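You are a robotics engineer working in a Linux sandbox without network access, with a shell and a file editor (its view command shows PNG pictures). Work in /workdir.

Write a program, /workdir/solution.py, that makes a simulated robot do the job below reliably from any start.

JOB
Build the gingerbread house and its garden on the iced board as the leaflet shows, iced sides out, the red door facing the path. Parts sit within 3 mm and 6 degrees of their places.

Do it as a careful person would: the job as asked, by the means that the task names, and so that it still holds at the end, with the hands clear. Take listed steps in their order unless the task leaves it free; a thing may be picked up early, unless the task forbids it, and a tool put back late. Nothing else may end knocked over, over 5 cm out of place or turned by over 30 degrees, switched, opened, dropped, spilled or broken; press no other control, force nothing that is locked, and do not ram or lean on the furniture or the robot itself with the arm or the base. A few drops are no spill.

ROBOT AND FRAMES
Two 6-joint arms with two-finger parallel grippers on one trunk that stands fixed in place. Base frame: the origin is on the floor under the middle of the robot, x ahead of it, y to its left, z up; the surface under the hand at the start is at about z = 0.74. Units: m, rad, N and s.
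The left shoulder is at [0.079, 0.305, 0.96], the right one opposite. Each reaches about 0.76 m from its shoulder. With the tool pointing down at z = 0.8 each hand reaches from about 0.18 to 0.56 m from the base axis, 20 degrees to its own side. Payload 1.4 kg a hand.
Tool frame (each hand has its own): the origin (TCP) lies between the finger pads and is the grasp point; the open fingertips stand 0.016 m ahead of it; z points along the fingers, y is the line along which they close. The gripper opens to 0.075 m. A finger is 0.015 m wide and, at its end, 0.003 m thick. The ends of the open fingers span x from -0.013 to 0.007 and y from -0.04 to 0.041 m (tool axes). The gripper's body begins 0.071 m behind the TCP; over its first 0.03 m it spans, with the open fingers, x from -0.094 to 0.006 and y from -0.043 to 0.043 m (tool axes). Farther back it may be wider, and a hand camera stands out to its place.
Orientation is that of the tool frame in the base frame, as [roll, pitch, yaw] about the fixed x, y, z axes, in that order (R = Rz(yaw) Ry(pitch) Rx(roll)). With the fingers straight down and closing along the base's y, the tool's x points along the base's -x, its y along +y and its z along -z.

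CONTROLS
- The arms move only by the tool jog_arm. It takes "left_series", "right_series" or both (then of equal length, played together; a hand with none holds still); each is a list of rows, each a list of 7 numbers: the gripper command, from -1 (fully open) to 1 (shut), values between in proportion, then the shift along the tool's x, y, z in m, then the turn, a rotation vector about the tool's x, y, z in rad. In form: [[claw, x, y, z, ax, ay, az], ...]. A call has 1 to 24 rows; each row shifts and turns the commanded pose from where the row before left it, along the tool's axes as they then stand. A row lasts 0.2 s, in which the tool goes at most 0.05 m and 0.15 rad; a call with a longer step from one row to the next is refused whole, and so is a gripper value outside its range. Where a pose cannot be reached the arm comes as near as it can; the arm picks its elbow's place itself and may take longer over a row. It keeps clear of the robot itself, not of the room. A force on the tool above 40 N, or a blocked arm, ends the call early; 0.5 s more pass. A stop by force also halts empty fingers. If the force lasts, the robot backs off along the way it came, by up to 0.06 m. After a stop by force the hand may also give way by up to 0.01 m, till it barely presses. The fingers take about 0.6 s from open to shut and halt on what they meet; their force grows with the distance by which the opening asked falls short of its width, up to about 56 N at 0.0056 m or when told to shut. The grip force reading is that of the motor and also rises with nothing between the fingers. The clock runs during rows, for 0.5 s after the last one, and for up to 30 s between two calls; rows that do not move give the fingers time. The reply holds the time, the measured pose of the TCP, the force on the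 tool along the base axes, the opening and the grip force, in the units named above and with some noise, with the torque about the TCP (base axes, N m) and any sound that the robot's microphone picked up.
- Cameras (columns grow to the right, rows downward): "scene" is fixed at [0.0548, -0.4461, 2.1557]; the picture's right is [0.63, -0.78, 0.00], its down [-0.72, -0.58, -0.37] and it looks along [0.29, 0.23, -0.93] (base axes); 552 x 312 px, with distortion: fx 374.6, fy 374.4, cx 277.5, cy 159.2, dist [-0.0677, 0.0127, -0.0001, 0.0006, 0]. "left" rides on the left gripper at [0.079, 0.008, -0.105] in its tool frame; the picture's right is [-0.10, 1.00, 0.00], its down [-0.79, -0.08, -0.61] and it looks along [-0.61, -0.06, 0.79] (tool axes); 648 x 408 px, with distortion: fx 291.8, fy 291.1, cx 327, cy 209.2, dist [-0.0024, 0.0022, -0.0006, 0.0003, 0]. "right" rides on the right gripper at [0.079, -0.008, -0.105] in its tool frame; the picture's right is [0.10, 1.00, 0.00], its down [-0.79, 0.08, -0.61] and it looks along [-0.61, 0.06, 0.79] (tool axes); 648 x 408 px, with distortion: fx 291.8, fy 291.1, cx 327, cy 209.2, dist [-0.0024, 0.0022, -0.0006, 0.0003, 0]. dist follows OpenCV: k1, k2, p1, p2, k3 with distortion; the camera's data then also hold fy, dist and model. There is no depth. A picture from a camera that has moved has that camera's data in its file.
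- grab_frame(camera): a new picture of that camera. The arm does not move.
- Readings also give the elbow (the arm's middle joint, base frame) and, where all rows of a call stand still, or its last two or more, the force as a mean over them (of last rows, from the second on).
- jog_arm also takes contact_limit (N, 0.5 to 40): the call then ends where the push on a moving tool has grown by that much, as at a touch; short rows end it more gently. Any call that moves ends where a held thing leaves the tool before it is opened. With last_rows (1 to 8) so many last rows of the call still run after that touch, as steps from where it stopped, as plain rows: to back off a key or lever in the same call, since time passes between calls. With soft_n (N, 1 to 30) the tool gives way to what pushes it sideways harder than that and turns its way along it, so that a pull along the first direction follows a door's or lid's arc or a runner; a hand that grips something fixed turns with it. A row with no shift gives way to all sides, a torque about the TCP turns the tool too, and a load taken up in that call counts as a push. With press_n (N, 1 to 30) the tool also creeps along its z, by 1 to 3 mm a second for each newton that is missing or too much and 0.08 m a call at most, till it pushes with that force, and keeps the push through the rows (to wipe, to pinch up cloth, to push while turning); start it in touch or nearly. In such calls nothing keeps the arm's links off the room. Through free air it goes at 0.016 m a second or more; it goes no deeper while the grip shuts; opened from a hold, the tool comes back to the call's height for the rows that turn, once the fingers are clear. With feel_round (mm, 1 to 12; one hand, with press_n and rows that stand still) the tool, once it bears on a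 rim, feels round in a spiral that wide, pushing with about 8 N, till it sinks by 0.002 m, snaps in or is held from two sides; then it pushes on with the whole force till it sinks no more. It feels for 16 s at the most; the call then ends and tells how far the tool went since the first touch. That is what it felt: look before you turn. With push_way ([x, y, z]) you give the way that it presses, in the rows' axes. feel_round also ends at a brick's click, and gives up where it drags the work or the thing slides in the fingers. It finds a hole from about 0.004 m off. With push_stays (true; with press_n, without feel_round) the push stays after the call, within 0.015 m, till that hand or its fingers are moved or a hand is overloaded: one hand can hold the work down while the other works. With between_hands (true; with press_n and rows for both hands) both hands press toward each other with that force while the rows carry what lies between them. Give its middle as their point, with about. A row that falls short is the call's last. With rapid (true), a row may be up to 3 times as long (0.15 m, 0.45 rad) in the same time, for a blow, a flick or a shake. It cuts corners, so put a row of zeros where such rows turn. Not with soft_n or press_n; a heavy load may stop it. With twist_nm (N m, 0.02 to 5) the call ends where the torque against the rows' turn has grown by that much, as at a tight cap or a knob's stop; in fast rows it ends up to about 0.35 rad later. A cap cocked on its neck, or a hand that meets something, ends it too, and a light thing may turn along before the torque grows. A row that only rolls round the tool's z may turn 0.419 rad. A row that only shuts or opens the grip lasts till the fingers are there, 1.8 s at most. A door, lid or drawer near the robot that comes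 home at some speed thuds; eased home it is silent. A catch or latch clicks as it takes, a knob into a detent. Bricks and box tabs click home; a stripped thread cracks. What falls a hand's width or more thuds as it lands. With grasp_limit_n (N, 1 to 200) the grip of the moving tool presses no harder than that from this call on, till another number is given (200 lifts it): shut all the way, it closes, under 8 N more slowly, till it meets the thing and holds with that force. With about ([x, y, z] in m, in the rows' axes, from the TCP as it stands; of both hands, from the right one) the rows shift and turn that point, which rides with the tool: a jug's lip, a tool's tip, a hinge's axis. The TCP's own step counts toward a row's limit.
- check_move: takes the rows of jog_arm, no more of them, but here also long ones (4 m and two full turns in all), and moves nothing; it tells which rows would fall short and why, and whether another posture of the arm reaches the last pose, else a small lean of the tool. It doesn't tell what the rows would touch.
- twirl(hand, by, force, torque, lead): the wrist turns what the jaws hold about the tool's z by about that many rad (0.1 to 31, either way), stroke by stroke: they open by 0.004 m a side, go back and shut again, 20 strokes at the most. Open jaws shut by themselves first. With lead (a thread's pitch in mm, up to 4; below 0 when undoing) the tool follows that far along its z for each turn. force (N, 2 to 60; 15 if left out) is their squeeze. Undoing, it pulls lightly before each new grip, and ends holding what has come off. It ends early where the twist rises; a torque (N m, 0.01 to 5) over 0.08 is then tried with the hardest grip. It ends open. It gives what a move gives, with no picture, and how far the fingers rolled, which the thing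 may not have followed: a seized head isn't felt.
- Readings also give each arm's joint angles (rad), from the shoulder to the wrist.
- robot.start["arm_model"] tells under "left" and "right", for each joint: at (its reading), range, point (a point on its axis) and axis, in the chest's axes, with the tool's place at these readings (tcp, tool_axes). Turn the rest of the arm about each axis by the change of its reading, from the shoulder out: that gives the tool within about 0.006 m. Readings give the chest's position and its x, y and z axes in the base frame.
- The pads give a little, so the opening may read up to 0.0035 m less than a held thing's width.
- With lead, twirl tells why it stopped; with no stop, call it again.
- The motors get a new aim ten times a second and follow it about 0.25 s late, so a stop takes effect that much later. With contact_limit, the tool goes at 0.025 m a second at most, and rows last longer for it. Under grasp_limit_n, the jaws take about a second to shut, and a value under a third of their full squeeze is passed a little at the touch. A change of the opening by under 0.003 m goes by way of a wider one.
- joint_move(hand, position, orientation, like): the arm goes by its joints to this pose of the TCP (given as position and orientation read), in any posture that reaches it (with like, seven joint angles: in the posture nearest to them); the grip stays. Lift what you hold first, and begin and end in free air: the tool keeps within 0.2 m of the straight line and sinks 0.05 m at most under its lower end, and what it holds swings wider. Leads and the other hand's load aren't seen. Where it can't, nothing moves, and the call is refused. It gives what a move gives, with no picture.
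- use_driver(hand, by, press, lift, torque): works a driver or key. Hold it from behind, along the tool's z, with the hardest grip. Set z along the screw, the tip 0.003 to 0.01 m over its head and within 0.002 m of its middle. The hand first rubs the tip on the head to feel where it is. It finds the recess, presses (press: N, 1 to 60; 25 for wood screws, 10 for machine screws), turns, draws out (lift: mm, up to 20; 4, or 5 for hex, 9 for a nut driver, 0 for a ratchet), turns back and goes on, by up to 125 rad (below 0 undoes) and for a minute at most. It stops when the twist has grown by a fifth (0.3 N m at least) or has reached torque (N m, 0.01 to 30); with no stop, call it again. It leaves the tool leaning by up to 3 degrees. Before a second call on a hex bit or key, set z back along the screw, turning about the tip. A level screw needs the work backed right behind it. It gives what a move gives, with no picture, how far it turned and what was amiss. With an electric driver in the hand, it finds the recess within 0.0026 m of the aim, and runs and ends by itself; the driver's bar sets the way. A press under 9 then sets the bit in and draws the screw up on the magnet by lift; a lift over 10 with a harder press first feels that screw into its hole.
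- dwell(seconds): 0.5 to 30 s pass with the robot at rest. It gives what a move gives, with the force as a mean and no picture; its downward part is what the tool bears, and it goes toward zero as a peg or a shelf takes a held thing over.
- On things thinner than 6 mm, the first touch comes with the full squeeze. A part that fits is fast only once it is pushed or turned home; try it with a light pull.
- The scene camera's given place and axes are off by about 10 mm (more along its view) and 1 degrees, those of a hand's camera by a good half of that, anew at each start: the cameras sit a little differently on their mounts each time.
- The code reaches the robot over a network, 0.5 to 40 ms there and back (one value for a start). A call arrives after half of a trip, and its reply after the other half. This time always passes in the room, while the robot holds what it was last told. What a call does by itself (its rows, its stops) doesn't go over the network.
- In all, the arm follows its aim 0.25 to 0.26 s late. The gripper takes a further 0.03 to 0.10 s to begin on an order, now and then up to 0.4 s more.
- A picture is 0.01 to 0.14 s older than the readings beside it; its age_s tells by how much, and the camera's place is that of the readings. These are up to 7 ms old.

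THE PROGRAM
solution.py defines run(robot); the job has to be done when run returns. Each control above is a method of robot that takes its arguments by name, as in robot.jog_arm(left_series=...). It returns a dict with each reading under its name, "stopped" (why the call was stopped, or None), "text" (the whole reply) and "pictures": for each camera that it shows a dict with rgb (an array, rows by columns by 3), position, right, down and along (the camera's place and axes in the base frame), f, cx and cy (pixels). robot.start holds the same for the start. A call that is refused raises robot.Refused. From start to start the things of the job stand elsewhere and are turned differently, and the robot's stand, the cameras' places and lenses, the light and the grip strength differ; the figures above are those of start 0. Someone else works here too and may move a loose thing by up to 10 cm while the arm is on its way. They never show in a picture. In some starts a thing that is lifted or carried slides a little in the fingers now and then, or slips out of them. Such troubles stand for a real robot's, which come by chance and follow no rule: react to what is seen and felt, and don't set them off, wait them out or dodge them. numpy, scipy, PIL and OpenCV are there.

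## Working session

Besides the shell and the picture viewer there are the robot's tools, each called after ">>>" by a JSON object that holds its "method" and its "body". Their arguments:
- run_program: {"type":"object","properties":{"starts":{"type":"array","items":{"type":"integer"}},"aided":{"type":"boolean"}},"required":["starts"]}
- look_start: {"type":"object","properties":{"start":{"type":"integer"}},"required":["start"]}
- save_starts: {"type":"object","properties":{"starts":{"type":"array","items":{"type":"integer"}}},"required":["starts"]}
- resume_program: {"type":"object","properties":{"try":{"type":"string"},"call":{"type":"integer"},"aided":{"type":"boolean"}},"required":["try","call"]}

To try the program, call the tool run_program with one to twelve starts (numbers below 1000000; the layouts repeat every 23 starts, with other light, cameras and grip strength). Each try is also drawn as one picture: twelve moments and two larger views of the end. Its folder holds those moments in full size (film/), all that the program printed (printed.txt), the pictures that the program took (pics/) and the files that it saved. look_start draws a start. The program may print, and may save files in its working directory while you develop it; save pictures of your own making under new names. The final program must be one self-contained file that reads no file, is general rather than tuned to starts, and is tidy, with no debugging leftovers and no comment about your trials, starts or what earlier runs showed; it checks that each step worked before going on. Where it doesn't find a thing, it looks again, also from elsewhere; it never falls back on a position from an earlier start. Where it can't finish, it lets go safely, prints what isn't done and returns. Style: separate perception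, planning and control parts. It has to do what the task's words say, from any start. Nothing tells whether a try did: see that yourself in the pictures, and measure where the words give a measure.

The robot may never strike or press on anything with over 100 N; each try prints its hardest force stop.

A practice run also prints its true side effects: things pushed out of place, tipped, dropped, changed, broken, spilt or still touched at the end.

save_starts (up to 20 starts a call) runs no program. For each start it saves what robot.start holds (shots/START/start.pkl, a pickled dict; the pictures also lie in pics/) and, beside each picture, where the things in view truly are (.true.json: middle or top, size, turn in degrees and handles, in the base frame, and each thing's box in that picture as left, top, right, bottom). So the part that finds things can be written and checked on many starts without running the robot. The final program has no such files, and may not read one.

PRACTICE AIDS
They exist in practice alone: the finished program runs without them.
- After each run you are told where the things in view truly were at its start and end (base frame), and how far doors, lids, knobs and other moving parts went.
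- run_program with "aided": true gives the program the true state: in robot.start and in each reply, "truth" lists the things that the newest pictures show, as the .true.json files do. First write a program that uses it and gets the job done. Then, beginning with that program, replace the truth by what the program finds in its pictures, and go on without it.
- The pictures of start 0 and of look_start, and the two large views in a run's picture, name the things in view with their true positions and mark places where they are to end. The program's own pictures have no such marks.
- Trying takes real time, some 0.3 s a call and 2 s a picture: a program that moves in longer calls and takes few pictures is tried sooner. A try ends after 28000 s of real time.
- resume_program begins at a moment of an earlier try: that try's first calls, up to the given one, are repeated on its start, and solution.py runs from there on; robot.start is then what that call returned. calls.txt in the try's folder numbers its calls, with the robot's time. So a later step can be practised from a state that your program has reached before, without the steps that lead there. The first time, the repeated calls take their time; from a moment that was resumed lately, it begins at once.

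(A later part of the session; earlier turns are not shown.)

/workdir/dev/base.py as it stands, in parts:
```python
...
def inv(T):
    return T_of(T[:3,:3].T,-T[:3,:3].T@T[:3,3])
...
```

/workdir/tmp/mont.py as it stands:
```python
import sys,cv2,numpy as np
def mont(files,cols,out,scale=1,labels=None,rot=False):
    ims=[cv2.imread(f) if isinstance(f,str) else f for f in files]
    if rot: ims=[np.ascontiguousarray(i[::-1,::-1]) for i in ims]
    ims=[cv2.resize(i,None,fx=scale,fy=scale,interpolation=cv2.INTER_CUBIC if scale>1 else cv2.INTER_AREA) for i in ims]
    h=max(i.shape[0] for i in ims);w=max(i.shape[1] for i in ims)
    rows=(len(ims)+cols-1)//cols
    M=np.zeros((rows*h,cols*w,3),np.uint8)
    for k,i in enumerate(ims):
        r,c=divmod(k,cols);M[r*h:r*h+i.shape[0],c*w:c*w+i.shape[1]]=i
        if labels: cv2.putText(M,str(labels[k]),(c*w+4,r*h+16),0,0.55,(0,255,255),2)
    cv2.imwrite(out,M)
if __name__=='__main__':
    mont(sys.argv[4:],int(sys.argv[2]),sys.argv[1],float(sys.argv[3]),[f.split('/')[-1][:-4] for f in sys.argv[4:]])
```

View /workdir/tmp/a.png

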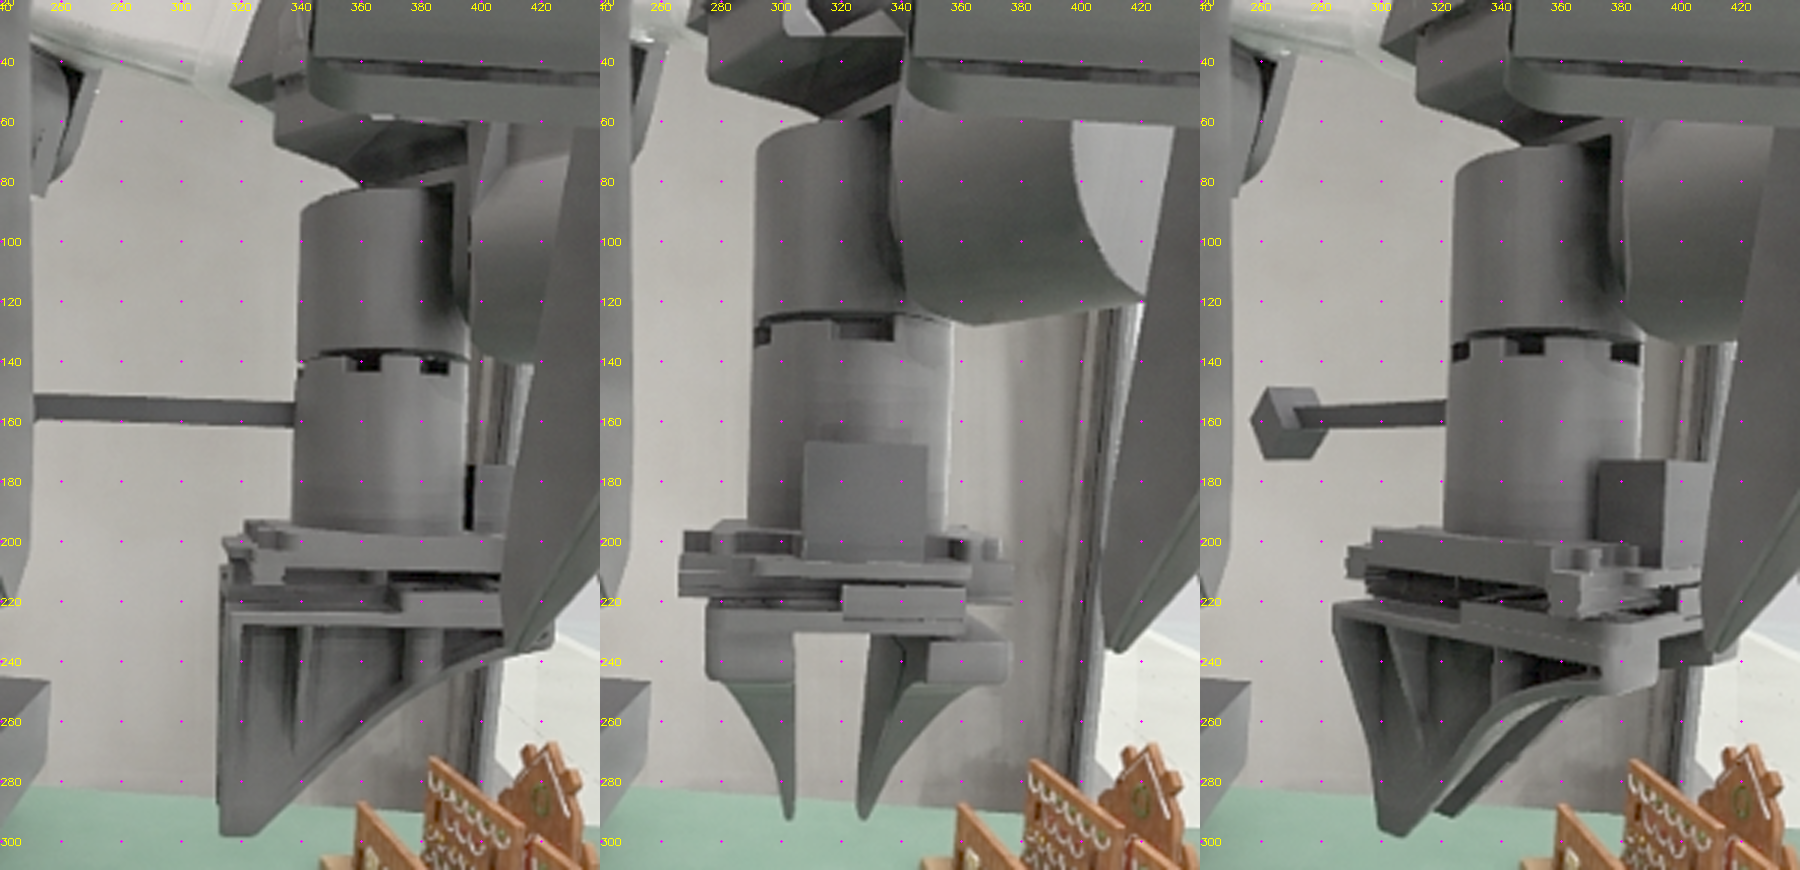

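```bash
mkdir -p /workdir/src; cd /workdir/src; cat > 10_geometry.py <<'E'
import itertools

import cv2
import numpy as np
from scipy.spatial.transform import Rotation

# ============================================================================
# Geometry
# ============================================================================

MM = 1e-3
DEG = np.pi / 180
TABLE_Z = 0.74


def rot(vector):
    """Rotation matrix of a rotation vector."""
    return cv2.Rodrigues(np.asarray(vector, float))[0]


def rot_vector(matrix):
    return Rotation.from_matrix(matrix).as_rotvec()


def frame(position=(0, 0, 0), rotation=None):
    pose = np.eye(4)
    pose[:3, 3] = position
    if rotation is not None:
        pose[:3, :3] = rotation
    return pose


def shift(x=0.0, y=0.0, z=0.0):
    return frame((x, y, z))


def turn(x=0.0, y=0.0, z=0.0):
    return frame(rotation=rot((x, y, z)))


def inverse(pose):
    back = pose[:3, :3].T
    return frame(-back @ pose[:3, 3], back)


def apply(pose, points):
    return np.asarray(points) @ pose[:3, :3].T + pose[:3, 3]


def nudge(step):
    """Pose of a six-vector: shift, then rotation vector."""
    return frame(step[:3], rot(step[3:]))


def offset(a, b):
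    """Six-vector that leads from pose a to pose b, in the axes of a."""
    step = inverse(a) @ b
    return np.r_[step[:3, 3], rot_vector(step[:3, :3])]


def orthonormal(matrix):
    u, _, vt = np.linalg.svd(matrix)
    return u @ vt


def heading(pose):
    return np.arctan2(pose[1, 0], pose[0, 0])


def norm(vector):
    return float(np.linalg.norm(vector))

E
cat > 20_shape.py <<'E'

# ============================================================================
# Shapes: faceted models, given in millimetres
# ============================================================================

PAINT = {  # colour under full light, RGB
    "dough": (170, 92, 45), "icing": (235, 228, 222), "red": (185, 35, 42),
    "green": (55, 120, 50), "yellow": (225, 175, 55), "blue": (85, 135, 190),
    "pane": (225, 190, 90), "snow": (238, 234, 230), "hole": (35, 25, 22),
    "button": (140, 100, 85), "slate": (62, 62, 68), "wood": (210, 160, 110),
    "metal": (72, 72, 72), "table": (118, 160, 138), "hidden": (90, 90, 90)}


def rectangle(x0, y0, x1, y1):
    return np.array([(x0, y0), (x1, y0), (x1, y1), (x0, y1)], float)


def arc(x, y, rx, ry=None, start=0, stop=360, count=10):
    closed = stop - start == 360
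    angle = np.linspace(start, stop, count, endpoint=not closed) * DEG
    return np.c_[x + rx * np.cos(angle), y + (ry or rx) * np.sin(angle)]


def ribbon(line, width):
    """Outline of a stroke along a polyline."""
    line = np.asarray(line, float)
    along = np.gradient(line, axis=0)
    along /= np.linalg.norm(along, axis=1, keepdims=True)
    side = along[:, ::-1] * (width / 2, -width / 2)
    return np.r_[line + side, (line - side)[::-1]]


def mirrored(half):
    """Full outline from its right half, listed from bottom to top."""
    half = np.asarray(half, float)
    return np.r_[half, (half[half[:, 0] > 0] * (-1, 1))[::-1]]


def anticlockwise(loop):
    loop = np.asarray(loop, float)
    ahead = np.roll(loop, -1, axis=0)
    area = np.sum(loop[:, 0] * ahead[:, 1] - loop[:, 1] * ahead[:, 0])
    return loop if area > 0 else loop[::-1]


class Shape:
    """Flat faces for drawing, and convex blocks for keeping clear."""

    def __init__(self):
        self.faces = []
        self.blocks = []

    def face(self, loops, paint):
        """A face; its first loop runs anticlockwise seen from outside."""
        self.faces.append(([np.asarray(loop, float) * MM for loop in loops], paint))

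    def loft(self, rings, paint, caps=True):
        """Skin over rings of points; paint may depend on ring and corner."""
        for level, (low, high) in enumerate(zip(rings, rings[1:])):
            for i in range(len(low)):
                j = (i + 1) % len(low)
                colour = paint(level, i) if callable(paint) else paint
                self.face([[low[i], low[j], high[j], high[i]]], colour)
        if caps:
            colour = paint(0, 0) if callable(paint) else paint
            self.face([rings[0][::-1]], colour)
            self.face([rings[-1]], colour)

    def box(self, low, high, paint, solid=True):
        outline = rectangle(low[0], low[1], high[0], high[1])
        self.loft([lying(outline, low[2]), lying(outline, high[2])], paint)
        if solid:
            self.block(low, high)

    def block(self, low, high, lean=0.0):
        """A box to keep clear of, leaning about the y axis."""
        low, high = np.array(low) * MM, np.array(high) * MM
        self.blocks.append((turn(y=lean) @ frame((low + high) / 2), (high - low) / 2))

    def panel(self, outline, holes=()):
        """A biscuit that stands in the x-z plane; its iced side faces -y."""
        loops = [anticlockwise(outline)] + [anticlockwise(h)[::-1] for h in holes]
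        for loop in loops:
            self.loft([standing(loop, THICK / 2), standing(loop, -THICK / 2)], "dough", caps=False)
        self.face([standing(loop, -THICK / 2) for loop in loops], "dough")
        self.face([standing(loop, THICK / 2)[::-1] for loop in loops], "dough")

    def ice(self, outline, paint, height=0.6):
        self.face([standing(anticlockwise(outline), -THICK / 2 - height)], paint)

    def pipe(self, line, paint="icing", width=2.0):
        self.ice(ribbon(line, width), paint)

    def finish(self):
        """Pack the faces into arrays."""
        starts, ends, owners, normals, centres = [], [], [], [], []
        for index, (loops, _) in enumerate(self.faces):
            for loop in loops:
                starts.append(loop)
                ends.append(np.roll(loop, -1, axis=0))
                owners.append(np.full(len(loop), index))
            normal = np.cross(loops[0], np.roll(loops[0], -1, axis=0)).sum(axis=0)
            normals.append(normal / (norm(normal) + 1e-15))
            centres.append(loops[0].mean(axis=0))
        self.starts, self.ends = np.concatenate(starts), np.concatenate(ends)
        self.owners = np.concatenate(owners)
        self.normals, self.centres = np.array(normals), np.array(centres)
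        self.paints = np.array([list(PAINT).index(paint) for _, paint in self.faces])
        return self


def lying(outline, z):
    return np.c_[outline, np.full(len(outline), float(z))]


def standing(outline, y):
    return np.c_[outline[:, 0], np.full(len(outline), float(y)), outline[:, 1]]


class Body:
    """A thing in a tree of poses."""

    def __init__(self, name, shape=None, parent=None, local=None):
        self.name, self.shape, self.parent = name, shape, parent
        self.local = np.eye(4) if local is None else local

    @property
    def pose(self):
        return self.local if self.parent is None else self.parent.pose @ self.local

    def rides_on(self, other):
        return self is other or (self.parent is not None and self.parent.rides_on(other))

    def attach(self, parent):
        """Hang the body on another parent without moving it."""
        pose = self.pose
        self.parent = parent
        self.local = pose if parent is None else inverse(parent.pose) @ pose

E
cat > 40_vision.py <<'E'

# ============================================================================
# Perception: draw the model, and move it until its edges meet the picture's
# ============================================================================

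NEAR = 0.01
HIDDEN = list(PAINT).index("hidden")
TABLE = list(PAINT).index("table")
COLOURS = np.array(list(PAINT.values()), np.float32)


def spread(counts):
    """For runs of the given lengths: each item's run, and its place in it."""
    run = np.repeat(np.arange(len(counts)), counts)
    return run, np.arange(len(run)) - (np.cumsum(counts) - counts)[run]


def clip_near(starts, ends, owners):
    """Cut the faces' edges off at the camera's near plane."""
    keep = (starts[:, 2] > NEAR) | (ends[:, 2] > NEAR)
    starts, ends, owners = starts[keep], ends[keep], owners[keep]
    swap = (starts[:, 2] <= NEAR)[:, None]
    starts, ends = np.where(swap, ends, starts), np.where(swap, starts, ends)
    cut = np.flatnonzero(ends[:, 2] <= NEAR)
    if len(cut) == 0:
        return starts, ends, owners
    a, b = starts[cut], ends[cut]
    ends[cut] = a + (b - a) * ((NEAR - a[:, 2]) / (b[:, 2] - a[:, 2]))[:, None]
    anchor = np.zeros((owners.max() + 1, 3))
    anchor[owners[cut]] = ends[cut]
    return np.r_[starts, ends[cut]], np.r_[ends, anchor[owners[cut]]], np.r_[owners, owners[cut]]


def rasterise(starts, ends, owners, planes, lens, size):
    """Index of the nearest face at each pixel; face 0 is the backdrop."""
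    width, height = size
    starts, ends, owners = clip_near(starts, ends, owners)
    a, b = (p[:, :2] / p[:, 2:] * lens[:2] + lens[2:] for p in (starts, ends))
    top = np.clip(np.ceil(np.minimum(a[:, 1], b[:, 1])), 0, height).astype(int)
    bottom = np.clip(np.ceil(np.maximum(a[:, 1], b[:, 1])), 0, height).astype(int)
    edge, step = spread(bottom - top)
    row, a, b = top[edge] + step, a[edge], b[edge]
    cross = a[:, 0] + (row - a[:, 1]) / (b[:, 1] - a[:, 1]) * (b[:, 0] - a[:, 0])
    column = np.clip(np.ceil(cross), 0, width).astype(np.int64)
    order = np.sort((owners[edge].astype(np.int64) << 24) | (row << 12) | column)
    face, row, left = order[::2] >> 24, (order[::2] >> 12) & 4095, order[::2] & 4095
    length = (order[1::2] & 4095) - left
    plane = planes[face]
    nearness = (plane[:, 0] * (left - lens[2]) / lens[0]
                + plane[:, 1] * (row - lens[3]) / lens[1] + plane[:, 2])
    first = ((np.clip(nearness, 0, 200) * 2 ** 30).astype(np.int64) << 16) | face
    slope = (np.clip(plane[:, 0] / lens[0], -200, 200) * 2 ** 30).astype(np.int64) << 16
    before = np.cumsum(length) - length
    count = np.arange(length.sum())
    keys = np.repeat(first - slope * before, length) + np.repeat(slope, length) * count
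    buffer = np.zeros(width * height, np.int64)
    np.maximum.at(buffer, np.repeat(row * width + left - before, length) + count, keys)
    return (buffer & 65535).astype(np.int32).reshape(height, width)


def scaled_lens(lens, scale):
    return np.r_[lens[:2] * scale, (lens[2:] + 0.5) * scale - 0.5]


class Drawing:
    """The bodies as a camera would see them, drawn at twice the resolution."""

    def __init__(self, view, shrink):
        to_camera = inverse(view.camera.pose)
        self.lens = scaled_lens(view.lens, 1 / shrink)
        self.size = (view.size[0] // shrink, view.size[1] // shrink)
        up = to_camera[:3, 2]
        planes = [[up / (up @ apply(to_camera, (0, 0, TABLE_Z)))]]
        paints, bodies, rises = [[TABLE]], [[-1]], [[1.0]]
        starts, ends, owners, total = [], [], [], 1
        for index, body in enumerate(view.bodies):
            shape, pose = body.shape, to_camera @ body.pose
            normals = shape.normals @ pose[:3, :3].T
            reach = np.sum(normals * apply(pose, shape.centres), axis=1)
            shown = (reach < -1e-5)[shape.owners]
            starts.append(apply(pose, shape.starts[shown]))
            ends.append(apply(pose, shape.ends[shown]))
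            owners.append(shape.owners[shown] + total)
            planes.append(normals / np.minimum(reach, -1e-5)[:, None])
            paints.append(shape.paints)
            bodies.append(np.full(len(reach), index))
            rises.append(normals @ up)
            total += len(reach)
        self.planes, self.paints, self.bodies, self.rises = map(
            np.concatenate, (planes, paints, bodies, rises))
        self.faces = rasterise(
            *map(np.concatenate, (starts, ends, owners)), self.planes,
            scaled_lens(self.lens, 2), (2 * self.size[0], 2 * self.size[1]))

    def paint(self, photo, learn):
        """Colour the faces; with learn, as their insides look in the photo."""
        light = np.interp(self.rises, (-1, 0, 1), (0.35, 0.62, 1.0))
        colours = COLOURS[self.paints] * light[:, None]
        if learn:
            faces = self.faces.astype(np.float32)
            kernel = np.ones((7, 7), np.uint8)
            inside = (cv2.erode(faces, kernel) == cv2.dilate(faces, kernel))[::2, ::2]
            face, seen = self.faces[::2, ::2][inside], photo[inside]
            area = np.bincount(face, minlength=len(colours))[:, None]
            sums = np.stack([np.bincount(face, seen[:, c], len(colours)) for c in range(3)], 1)
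            weight = np.sqrt(area) * (self.paints != HIDDEN)[:, None]
            gain = (((sums / np.maximum(area, 1) * weight).sum(axis=0) + 1)
                    / ((colours * weight).sum(axis=0) + 1))
            colours = colours * np.clip(gain, 0.5, 1.6)
            trust = np.where(np.abs(sums - area * colours).max(axis=1, keepdims=True)
                             < 90 * area, 1.0, 0.0)
            colours = (sums * trust + 4 * colours) / (area * trust + 4)
        picture = colours.astype(np.float32)[self.faces]
        return cv2.resize(picture, self.size, interpolation=cv2.INTER_AREA)

    def nearest_face(self, pixels, normals):
        """The face in front at each edge pixel, and its point in the camera's axes."""
        rays = np.c_[(pixels - self.lens[2:]) / self.lens[:2], np.ones(len(pixels))]
        best, face = np.full(len(pixels), 0.2), np.zeros(len(pixels), int)
        for side in (-1.0, 0.0, 1.0):
            fine = np.rint((pixels + side * normals) * 2 + 0.5).astype(int)
            here = self.faces[fine[:, 1], fine[:, 0]]
            nearness = np.sum(self.planes[here] * (rays + np.c_[
                side * normals / self.lens[:2], np.zeros(len(pixels))]), axis=1)
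            closer = (nearness > best) & (here > 0)
            best, face = np.where(closer, nearness, best), np.where(closer, here, face)
        return face, rays / best[:, None]


class View:
    """A picture freed of distortion, with its camera and the bodies it may show."""

    def __init__(self, picture, camera, bodies):
        self.camera, self.bodies = camera, list(bodies)
        self.lens = np.array([picture["f"], picture.get("fy", picture["f"]),
                              picture["cx"], picture["cy"]], float)
        fx, fy, cx, cy = self.lens
        matrix = np.array([[fx, 0, cx], [0, fy, cy], [0, 0, 1]])
        rgb = np.asarray(picture["rgb"], np.float32)
        self.size = (rgb.shape[1], rgb.shape[0])
        maps = cv2.initUndistortRectifyMap(
            matrix, np.asarray(picture.get("dist", np.zeros(5)), float), None, matrix,
            self.size, cv2.CV_32FC1)
        self.photo = cv2.remap(rgb, *maps, cv2.INTER_CUBIC, borderMode=cv2.BORDER_REPLICATE)

    def shrunk(self, shrink):
        size = (self.size[0] // shrink, self.size[1] // shrink)
        return cv2.resize(self.photo[:size[1] * shrink, :size[0] * shrink], size,
                          interpolation=cv2.INTER_AREA)

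    def project(self, points):
        seen = apply(inverse(self.camera.pose), points)
        return seen[..., :2] / np.maximum(seen[..., 2:], NEAR) * self.lens[:2] + self.lens[2:]


def edge_pixels(picture, allowed):
    """Ridge pixels of the colour gradient, thinned out, with their normals."""
    gx, gy = (cv2.Sobel(picture, cv2.CV_32F, dx, 1 - dx, scale=0.125) for dx in (1, 0))
    xx, xy, yy = (cv2.transform(g, np.ones((1, 3))) for g in (gx * gx, gx * gy, gy * gy))
    strength = np.sqrt(xx + yy)
    rows, columns = np.nonzero((strength > 7) & allowed)
    xx, xy, yy = (cv2.blur(g, (3, 3))[rows, columns] for g in (xx, xy, yy))
    angle = 0.5 * np.arctan2(2 * xy, xx - yy)
    normals = np.c_[np.cos(angle), np.sin(angle)]
    dx, dy = np.rint(normals).astype(int).T
    here = strength[rows, columns]
    keep = ((here >= strength[rows + dy, columns + dx]) & (here > strength[rows - dy, columns - dx])
            & (np.hypot(xx - yy, 2 * xy) > 0.6 * (xx + yy)))
    rows, columns, normals = rows[keep], columns[keep], normals[keep]
    pick = np.unique((rows // 3) * 1000 + columns // 3, return_index=True)[1]
    return np.c_[columns[pick], rows[pick]].astype(float), normals[pick]


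def slopes(picture, pixels, normals, reach):
    """Colour gradient along each normal, in steps of half a pixel."""
    along = np.arange(-2 * reach - 1, 2 * reach + 2) / 2
    total = 0
    for side in (-0.8, 0.8):
        base = pixels + side * normals[:, ::-1] * (1, -1)
        grid = (base[:, None] + along[None, :, None] * normals[:, None]).astype(np.float32)
        total = total + cv2.remap(picture, grid, None, cv2.INTER_LINEAR,
                                  borderMode=cv2.BORDER_REPLICATE)
    return (total[:, 2:] - total[:, :-2]) / 2


class Edges:
    """Model edges in one view, each with its likeness to the photo along its normal."""

    WINDOW = 3

    def __init__(self, view, wanted, shrink, reach, learn):
        drawing, photo = Drawing(view, shrink), view.shrunk(shrink)
        model = cv2.GaussianBlur(drawing.paint(photo, learn), (0, 0), 0.9)
        photo = cv2.GaussianBlur(photo, (0, 0), 0.6)
        is_wanted = np.array([body in wanted for body in view.bodies] + [False])
        coarse = drawing.faces[::2, ::2]
        allowed = cv2.dilate(is_wanted[drawing.bodies][coarse].astype(np.uint8), np.ones((3, 3))) > 0
        allowed &= cv2.dilate((drawing.paints == HIDDEN)[coarse].astype(np.uint8), np.ones((7, 7))) == 0
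        allowed[:4], allowed[-4:], allowed[:, :4], allowed[:, -4:] = False, False, False, False
        pixels, normals = edge_pixels(model, allowed)
        face, points = drawing.nearest_face(pixels, normals)
        keep = is_wanted[drawing.bodies[face]]
        self.view, self.shrink, self.reach, self.lens = view, shrink, reach, drawing.lens
        self.pixels, self.normals, self.points = pixels[keep], normals[keep], points[keep]
        self.bodies = drawing.bodies[face[keep]]
        self.likeness = np.zeros((0, 4 * reach + 1))
        if len(self.pixels):
            self.likeness = self.compare(model, photo)

    def compare(self, model, photo):
        pattern = slopes(model, self.pixels, self.normals, self.WINDOW)
        seen = slopes(photo, self.pixels, self.normals, self.WINDOW + self.reach)
        taper = np.hanning(pattern.shape[1] + 4)[2:-2].astype(np.float32)
        windows = np.lib.stride_tricks.sliding_window_view
        product = np.einsum("nsck,nkc->ns", windows(seen, len(taper), axis=1),
                            pattern * taper[:, None])
        own = (np.sum(pattern ** 2, axis=2) @ taper)[:, None]
        other = windows(np.sum(seen ** 2, axis=2), len(taper), axis=1) @ taper
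        return product / np.sqrt(own * (other + 0.06 * own + 20))

    def jacobian(self, free):
        """Shift of each edge along its normal for a nudge of each free body."""
        x, y, z = self.points.T
        nx, ny = (self.normals * self.lens[:2]).T
        pull = np.c_[nx / z, ny / z, -(nx * x + ny * y) / z ** 2]
        camera, columns = self.view.camera, []
        for body in free:
            carried = np.array([other.rides_on(body) for other in self.view.bodies], float)
            sign = carried[self.bodies] - camera.rides_on(body)
            to_body = inverse(body.pose) @ camera.pose
            force = pull @ to_body[:3, :3].T * sign[:, None]
            columns += [force, np.cross(apply(to_body, self.points), force)]
        return np.hstack(columns)

    def agreement(self):
        """For each body, the number of its edges and the share found in place."""
        middle = 2 * self.reach
        found = self.likeness[:, middle - 2:middle + 3].max(axis=1) > 0.7
        return {self.view.bodies[i]: (int(np.sum(self.bodies == i)), found[self.bodies == i].mean())
                for i in np.unique(self.bodies)}


class Prior:
    """What is known of a body's local pose: a mean, and a covariance about it."""

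    def __init__(self, mean, covariance):
        covariance = np.asarray(covariance, float)
        self.mean = mean.copy()
        self.covariance = covariance if covariance.ndim == 2 else np.diag(covariance ** 2)

    @property
    def sigma(self):
        return np.sqrt(np.diag(self.covariance))


def best_guess(merit, jacobian, centre, covariance, reach):
    """Among draws from the prior, the nudge that puts most edges on their like."""
    rng = np.random.default_rng(0)
    root = np.linalg.cholesky(covariance)
    soft = cv2.GaussianBlur(cv2.dilate(merit.astype(np.float32), np.ones((1, 3))), (9, 1), 1.6)
    soft = np.pad(soft - 0.7 * soft.mean(axis=1, keepdims=True), ((0, 0), (1, 1)))
    rows = np.arange(len(merit))[:, None]
    best = np.zeros(len(centre))
    for scale in (1.0, 1.0, 0.5, 0.3, 0.15):
        draws = best + scale * rng.standard_normal((300, len(centre)))
        draws[0] = best
        moves = jacobian @ (centre + draws @ root.T).T
        index = np.clip(np.rint(2 * (moves + reach)).astype(int) + 1, 0, soft.shape[1] - 1)
        best = draws[np.argmax(soft[rows, index].sum(axis=0) - 0.5 * np.sum(draws ** 2, axis=1))]
    return centre + root @ best


def solve_step(edge_sets, priors, search):
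    """One nudge of all free bodies; returns it with its covariance."""
    free = list(priors)
    covariance = np.zeros((6 * len(free),) * 2)
    for i, body in enumerate(free):
        covariance[6 * i:6 * i + 6, 6 * i:6 * i + 6] = priors[body].covariance
    centre = np.concatenate([offset(body.local, priors[body].mean) for body in free])
    information = np.linalg.inv(covariance)
    jacobian = np.vstack([edges.jacobian(free) for edges in edge_sets])
    likeness = np.vstack([edges.likeness for edges in edge_sets])
    if len(likeness) < 5:
        return centre, covariance
    reach = edge_sets[0].reach
    merit = np.clip(likeness, 0, 1) ** 3
    step = best_guess(merit, jacobian, centre, covariance, reach) if search else 0 * centre
    before, here, after = likeness[:, :-2], likeness[:, 1:-1], likeness[:, 2:]
    peak = np.where((here > before) & (here >= after) & (here > 0.5), merit[:, 1:-1], 0)
    place = (np.arange(1, likeness.shape[1] - 1) - 2 * reach
             + 0.5 * (after - before) / np.maximum(2 * here - before - after, 1e-6)) / 2
    rows = np.arange(len(likeness))
    for width in (3.0, 2.2, 1.6, 1.2, 1.0, 0.8, 0.8):
        miss = place - (jacobian @ step)[:, None]
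        weights = peak / (1 + (miss / width) ** 2) ** 2
        choice = weights.argmax(axis=1)
        weight = weights[rows, choice] / 0.7 ** 2
        hessian = information + (jacobian * weight[:, None]).T @ jacobian
        step = np.linalg.solve(hessian, information @ centre
                               + jacobian.T @ (weight * np.where(weight > 0, place[rows, choice], 0)))
    return step, np.linalg.inv(hessian)


# Stages of a fit: shrink factor, reach in pixels, search, learn the colours.
ROUGH = ((4, 12, True, False), (2, 6, False, False), (1, 4, False, True), (1, 3, False, True))
NORMAL = ((2, 8, True, False), (1, 4, False, True), (1, 3, False, True))
FINE = ((1, 5, False, True), (1, 3, False, True))


class Fit:
    """Moves the free bodies until the wanted ones match all the views."""

    def __init__(self, views, wanted, priors, stages=NORMAL):
        self.views, self.free = views, list(priors)
        for shrink, reach, search, learn in stages:
            self.edges = [Edges(view, wanted, shrink, reach, learn) for view in views]
            step, self.covariance = solve_step(self.edges, priors, search)
            for body, part in zip(self.free, step.reshape(-1, 6)):
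                body.local = body.local @ nudge(part)

    def posterior(self, body):
        i = 6 * self.free.index(body)
        return Prior(body.local, self.covariance[i:i + 6, i:i + 6])

    def agreement(self, body, view=None):
        """Number of the body's edges in sight, and the share of them that was found."""
        seen = [edges.agreement().get(body, (0, 0)) for edges in self.edges
                if view in (None, edges.view)]
        count = sum(n for n, _ in seen)
        return count, sum(n * share for n, share in seen) / max(count, 1)

E
cd ..; cat > dev/kit0.py <<'E'
THICK=7.0
D=dict(base_x=137,base_y=122,base_h=12,top_x=130,top_y=115,top_h=24.5,round=2.0,
  g_front=-10,g_back=70,g_len=25,slot_w=4.6,tree_x=91,tree_y=-50,tree_len=9,fence_x=60,fence_y=-100,fence_len=19,cane_x=35,cane_y=-59,cane_r=4.5,
  b_y0=-26,b_dy=-16,b_x=3,b_r=5.5,b_h=0.6,
  f_x=6.5,f_z0=13,f_i0=0.7,f_o0=3.2,f_b0=-7,f_z1=-18,f_o1=8.2,f_b1=-33,f_z2=-60,f_o2=25.3,f_i2=4.6,f_z3=-69,f_b2=-61,
  p_x=145,p_y=75,p_h=18,r_x=120,r_y=75,r_h=18)
def board_shape(D):
    s=Shape();h=D['top_h'];r=D['round']
    s.box((-D['base_x'],-D['base_y'],-h),(D['base_x'],D['base_y'],D['base_h']-h),'slate')
    R=lambda i:rectangle(-D['top_x']+i,-D['top_y']+i,D['top_x']-i,D['top_y']-i)
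    s.loft([lying(R(0),D['base_h']-h),lying(R(0),-r),lying(R(r),0)],'snow')
    w=D['slot_w']
    S=[(0,D['g_front'],D['g_len']),(0,D['g_back'],D['g_len'])]
    for k in (-1,1):
        S+=[(k*D['tree_x'],D['tree_y'],D['tree_len']),(k*D['fence_x'],D['fence_y'],D['fence_len'])]
        s.face([lying(arc(k*D['cane_x'],D['cane_y'],D['cane_r'],count=14),0.05)],'hole')
    for x,y,l in S: s.face([lying(rectangle(x-l,y-w,x+l,y+w),0.05)],'hole')
    for k in range(6): s.face([lying(arc(D['b_x']*(-1 if k%2 else 1)*D.get('bs',1),D['b_y0']+k*D['b_dy'],D['b_r'],count=14),D['b_h'])],'button')
    return s.finish()
def rack_shape(x,y,h):
    s=Shape();s.box((-x,-y,-h),(x,y,0),'wood');return s.finish()
def finger_shape(D,side,paint='metal'):
    s=Shape();rings=[]
    inner=lambda z:np.interp(z,(D['f_z2'],D['f_z0']),(D['f_i2'],D['f_i0']))
    outer=lambda z:np.interp(z,(D['f_z2'],D['f_z1'],D['f_z0']),(D['f_o2'],D['f_o1'],D['f_o0']))
    for z,b in ((D['f_z3'],-94),(D['f_z2'],-94),(-49,-88),(-38,D['f_b2']),(D['f_z1'],D['f_b1']),(D['f_z0'],D['f_b0'])):
        y=sorted((side*inner(z),side*outer(z)))
        rings.append(lying(rectangle(b,y[0],D['f_x'],y[1]),z))
    s.loft(rings,paint)
    s.box((-94,min(-34*side,28*side),-77),(7,max(-34*side,28*side),D['f_z3']+1),'hidden')
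    return s.finish()
def palm_shape():
    s=Shape();s.box((-94,-48,-101),(7,48,-75),'hidden');return s.finish()
E
cat > dev/eng.py <<'E'
import pickle,time,sys,glob,json
for f in ('src/10_geometry.py','src/20_shape.py','src/40_vision.py','dev/kit0.py'): exec(open('/workdir/'+f).read())
np.set_printoptions(precision=2,suppress=True,linewidth=170)
sys.path.insert(0,'/workdir/dev');sys.path.insert(0,'/workdir/tmp')
from mont import mont
def rpose(r,h): return frame(r[h+'_position'],Rotation.from_euler('xyz',r[h+'_orientation']).as_matrix())
def cpose(p): return frame(p['position'],orthonormal(np.array([p['right'],p['down'],p['along']]).T))
def overlay(e,s=2):
    v=e.view;I=cv2.resize(np.clip(v.photo,0,255).astype(np.uint8)[:,:,::-1],None,fx=s,fy=s,interpolation=cv2.INTER_CUBIC)
    m=2*e.reach;ok=e.likeness[:,m-2:m+3].max(1)>0.7
    for p,o in zip(e.pixels,ok):
        q=(p+.5)*s*e.shrink-.5
        cv2.circle(I,(int(q[0]*8),int(q[1]*8)),6*s//2,(0,255,0) if o else (255,0,255),-1,cv2.LINE_AA,3)
    return np.ascontiguousarray(I[::-1,::-1])
def synth(v,learn=True):
    return np.clip(Drawing(v,1).paint(v.photo,learn),0,255).astype(np.uint8)[::-1,::-1,::-1].copy()
def handrig(D,T,M,w,paint='metal'):
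    tool=Body('tool',palm_shape(),None,T.copy());cam=Body('cam',None,tool,M.copy())
    F=[Body('f',finger_shape(D,s,paint),tool,shift(y=s*w/2)) for s in (1,-1)]
    return tool,cam,F
E
cat > tmp/t.py <<'E'
exec(open('/workdir/dev/eng.py').read())
log,pics=pickle.load(open('runs/006_start2/log.pkl','rb'))
board=Body('board',board_shape(D),None,shift(.505,-.1,.7645)@turn(z=-np.pi/2))
O=[]
for k in (0,2,5,10):
    e=pics[k];T=rpose(e['r'],'right');M=inverse(T)@cpose(e['pic'])
    tool,cam,F=handrig(D,T,M,0.075)
    v=View(e['pic'],cam,[board,tool]+F)
    t=time.time()
    f=Fit([v],F,{cam:Prior(M,[.004]*3+[.01]*3)},NORMAL)
    print('mount',offset(M,cam.local)*1e3,f.agreement(F[0]),f.agreement(F[1]),time.time()-t)
    t=time.time()
    f=Fit([v],[board]+F,{tool:Prior(T,[.005]*3+[.04]*3)},ROUGH)
    print(k,offset(T,tool.local)*1e3,f.agreement(board),time.time()-t,f.posterior(tool).sigma*1e3)
    O.append(overlay(f.edges[0],1));O.append(synth(v))
mont(O,2,'tmp/a.png')
E
python3 tmp/t.py
```

```text
mount [ -1.21   2.18   1.74   9.46  18.1  -20.85] (221, np.float64(0.7285067873303167)) (252, np.float64(0.8492063492063492)) 0.22324013710021973
0 [  8.     3.37  -0.57  54.91 -76.62  60.86] (875, np.float64(0.8251428571428572)) 0.1235513687133789 [0.13 0.21 0.1  1.22 1.06 0.46]
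mount [  0.5    1.77   1.65   6.81  11.02 -17.81] (233, np.float64(0.7811158798283262)) (221, np.float64(0.7420814479638009)) 0.1051335334777832
2 [  5.6    8.35  -2.16  90.02 -31.34  52.29] (878, np.float64(0.6059225512528473)) 0.13312625885009766 [0.15 0.15 0.12 0.91 1.19 0.63]
mount [ -0.72   2.37   1.66  10.54  15.   -19.71] (224, np.float64(0.7098214285714286)) (239, np.float64(0.8451882845188284)) 0.11079812049865723
5 [  6.01   4.58   1.48  45.75 -73.53  62.15] (1029, np.float64(0.7453838678328474)) 0.12269115447998047 [0.03 0.07 0.06 0.6  0.61 0.34]
mount [ -0.11   1.81   1.25   7.16  17.36 -18.06] (235, np.float64(0.6638297872340425)) (245, np.float64(0.7061224489795919)) 0.2045888900756836
10 [  2.06   9.25   1.99 106.52  -0.24  54.84] (827, np.float64(0.6408706166868199)) 0.14425063133239746 [0.07 0.09 0.1  0.73 0.79 0.75]
```

View /workdir/tmp/a.png

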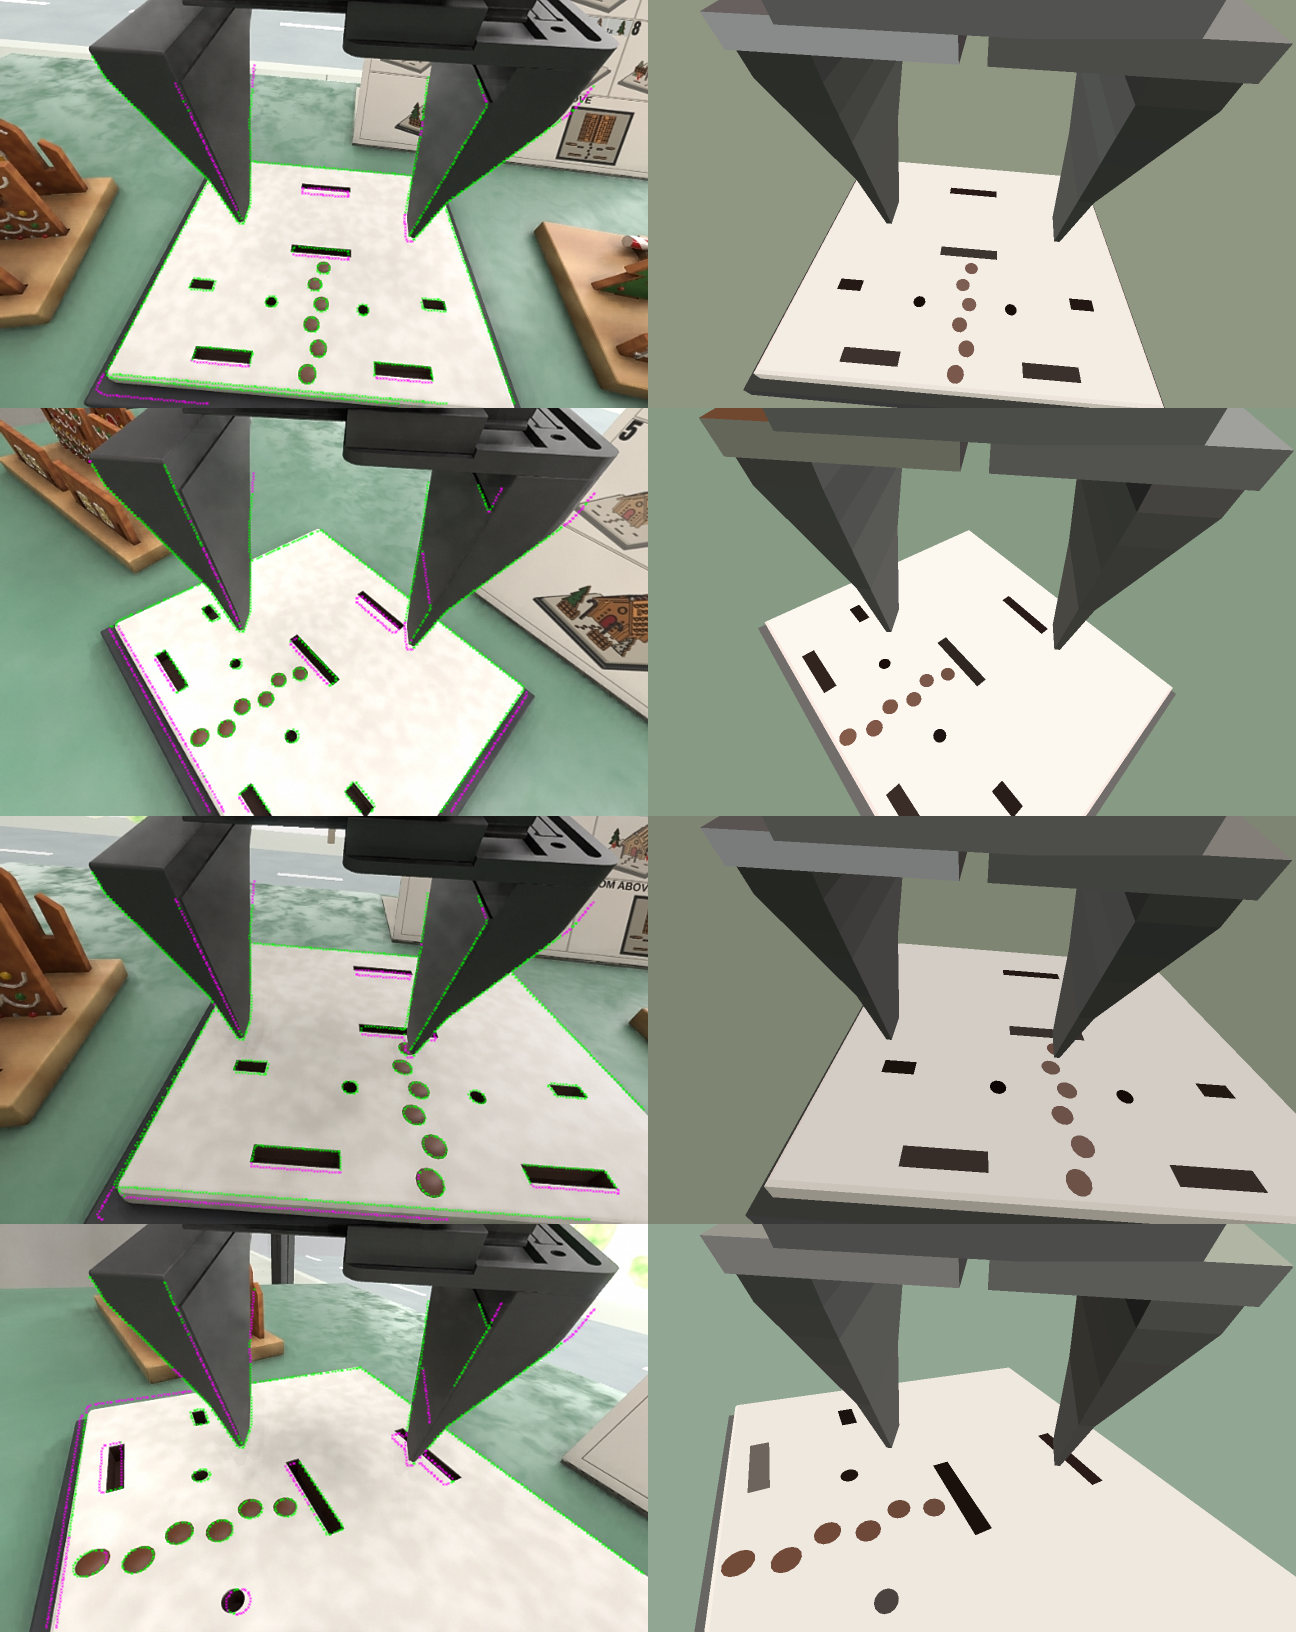

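```bash
cd /workdir; cat >> dev/eng.py <<'E'
def peak_near(L,reach,centre=0,width=1.5):
    before,here,after=L[:,:-2],L[:,1:-1],L[:,2:]
    peak=np.where((here>before)&(here>=after)&(here>0.5),np.clip(here,0,1)**3,0)
    place=(np.arange(1,L.shape[1]-1)-2*reach+0.5*(after-before)/np.maximum(2*here-before-after,1e-6))/2
    w=peak/(1+((place-np.reshape(centre,(-1,1)))/width)**2)**2
    c=w.argmax(1);r=np.arange(len(L))
    return np.where(w[r,c]>0,place[r,c],0),w[r,c]
def bundle(views,wanted,priors,D,names,build,iters=3,reach=5,dsig=3.0,delta=0.5,verbose=True,w0=3):
    D0=dict(D)
    flat=lambda v:cv2.GaussianBlur(Drawing(v,1).paint(v.photo,False),(0,0),0.9)
    for it in range(iters):
        build(D)
        E=[Edges(v,wanted,1,reach,True) for v in views]
        views=[e.view for e in E if len(e.pixels)];E=[e for e in E if len(e.pixels)]
        free=list(priors)
        J=np.vstack([e.jacobian(free) for e in E]);L=np.vstack([e.likeness for e in E])
        if it%2==0 or True:
            M0=[flat(v) for v in views];cols=[]
            for n in names:
                D[n]+=delta;build(D);c=[]
                for e,m in zip(E,M0):
                    m1=flat(e.view)
                    if np.abs(m1-m).max()<1: c.append(np.zeros(len(e.pixels)));continue
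                    a=peak_near(e.compare(m,m1),reach)[0]-peak_near(e.compare(m,m),reach)[0]
                    c.append(np.clip(a,-2.5,2.5)/delta)
                D[n]-=delta;cols.append(np.concatenate(c))
            build(D)
        if names: J=np.c_[J,np.array(cols).T]
        info=np.zeros((J.shape[1],)*2)
        for i,b in enumerate(free): info[6*i:6*i+6,6*i:6*i+6]=np.linalg.inv(priors[b].covariance)
        for i in range(len(names)): info[6*len(free)+i,6*len(free)+i]=1/dsig**2
        centre=np.r_[np.concatenate([offset(b.local,priors[b].mean) for b in free]),[D0[n]-D[n] for n in names]]
        step=0*centre
        for width in (w0,w0,2,1.5,1,1):
            y,w=peak_near(L,reach,J@step,width);w=w/0.5
            H=info+(J*w[:,None]).T@J
            step=np.linalg.solve(H,info@centre+J.T@(w*y))
        for i,b in enumerate(free): b.local=b.local@nudge(step[6*i:6*i+6])
        for i,n in enumerate(names): D[n]+=step[6*len(free)+i]
        r=y-J@step;sg=np.sqrt(np.diag(np.linalg.inv(H)))[6*len(free):]
        if verbose: print('it',it,'n',len(y),'inl %.2f rms %.3f'%((w>0.5).mean(),np.sqrt((w*r*r).sum()/w.sum())),flush=True)
    build(D)
    if verbose: print(', '.join('%s=%.2f(%.2f)'%(n,D[n],s) for n,s in zip(names,sg)))
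    return E
E
cat > tmp/t.py <<'E'
exec(open('/workdir/dev/eng.py').read())
log,pics=pickle.load(open('runs/006_start2/log.pkl','rb'))
board=Body('board',board_shape(D),None,shift(.505,-.1,.7645)@turn(z=-np.pi/2))
e=pics[0];M=inverse(rpose(e['r'],'right'))@cpose(e['pic'])@nudge(np.array([-0.4,2,1.6,8,15,-19])*1e-3)
D.update(g_front=-9,g_back=73,slot_w=4.3,fence_y=-99)
V=[];pri={}
for k in range(12):
    e=pics[k];T=rpose(e['r'],'right')
    tool,cam,F=handrig(D,T,M,0.075,'hidden')
    v=View(e['pic'],cam,[board,tool]+F)
    p={tool:Prior(T,[.007]*3+[.06]*3)}
    f=Fit([v],[board],p,ROUGH);print(k,offset(T,tool.local)*1e3,f.agreement(board))
    V.append(v);pri.update(p)
def build(D): board.shape=board_shape(D)
names='base_y base_h top_x top_y top_h round g_front g_back g_len slot_w tree_x tree_y tree_len fence_x fence_y fence_len cane_x cane_y cane_r b_y0 b_dy b_x b_r b_h'.split()
names.remove('base_y')
E=bundle(V,[board],pri,D,names,build,4,7)
for v in V: print(offset(pri[v.camera.parent].mean,v.camera.parent.local)*1e3)
mont([overlay(E[k],1) for k in (0,2,5,10)],2,'tmp/a.png')
E
time python3 tmp/t.py
```

```text
0 [  7.99   2.95  -0.38  53.88 -75.78  57.39] (870, np.float64(0.8218390804597702))
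1 [  6.12   6.3   -0.23  75.59 -62.94  51.56] (813, np.float64(0.7404674046740467))
2 [  5.23   8.17  -1.66  93.17 -33.65  55.72] (885, np.float64(0.5943502824858757))
3 [  2.04  12.61  -1.28 128.28   8.41  62.67] (647, np.float64(0.6491499227202473))
4 [  6.71   0.05   1.66  16.65 -89.54  60.97] (877, np.float64(0.7217787913340935))
5 [  5.92   4.13   1.49  45.75 -72.74  60.29] (1166, np.float64(0.6526586620926244))
6 [  1.53   7.48   6.46  76.21 -34.39  49.74] (893, np.float64(0.6427771556550952))
7 [  6.82   2.15   0.44  57.25 -63.2   52.33] (1047, np.float64(0.7163323782234957))
8 [ 5.28  7.02 -0.8  78.53  7.53 47.53] (876, np.float64(0.6792237442922374))
9 [  4.08   0.79  -0.09  44.57 -56.01  59.34] (552, np.float64(0.6485507246376812))
10 [  1.88   8.95   2.08 104.63  -0.97  53.9 ] (822, np.float64(0.6399026763990268))
11 [ 0.44  7.59 -2.92 99.18 -5.29 43.79] (615, np.float64(0.6715447154471544))
it 0 n 9887 inl 0.80 rms 0.322
it 1 n 10708 inl 0.79 rms 0.279
it 2 n 10871 inl 0.82 rms 0.287
it 3 n 9182 inl 0.83 rms 0.254
base_h=15.84(0.11), top_x=129.00(0.05), top_y=112.79(0.04), top_h=23.13(0.11), round=0.91(0.02), g_front=-5.59(0.04), g_back=77.83(0.05), g_len=26.67(0.05), slot_w=3.94(0.01), tree_x=91.63(0.06), tree_y=-47.30(0.05), tree_len=8.79(0.05), fence_x=60.36(0.04), fence_y=-96.27(0.04), fence_len=19.24(0.04), cane_x=35.37(0.05), cane_y=-56.58(0.05), cane_r=4.24(0.03), b_y0=-26.00(3.00), b_dy=-16.00(3.00), b_x=3.00(3.00), b_r=5.50(3.00), b_h=0.66(2.90)
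[  3.2    3.05  -0.03  55.29 -59.44  57.77]
[  1.98   4.06   0.29  65.3  -45.55  52.4 ]
[  1.26   3.87  -0.6   75.43 -16.95  54.25]
[ 2.16  3.56 -0.99 80.62 15.27 61.81]
[  2.99   2.39   2.64  27.01 -76.66  60.34]
[  3.09   4.46   2.4   51.31 -65.15  59.51]
[ 0.82  6.13  2.12 72.07 -2.36 49.38]
[  4.     1.87   0.97  54.04 -53.83  52.14]
[ 2.89  4.78  1.11 71.68  7.51 48.59]
[  0.41   1.98   0.86  50.68 -55.14  56.45]
[ 0.45  4.03  3.11 74.07  0.44 48.19]
[-1.27  2.54  1.59 67.44  4.95 48.53]
real	0m38.800s
user	0m37.184s
sys	0m2.363s
```

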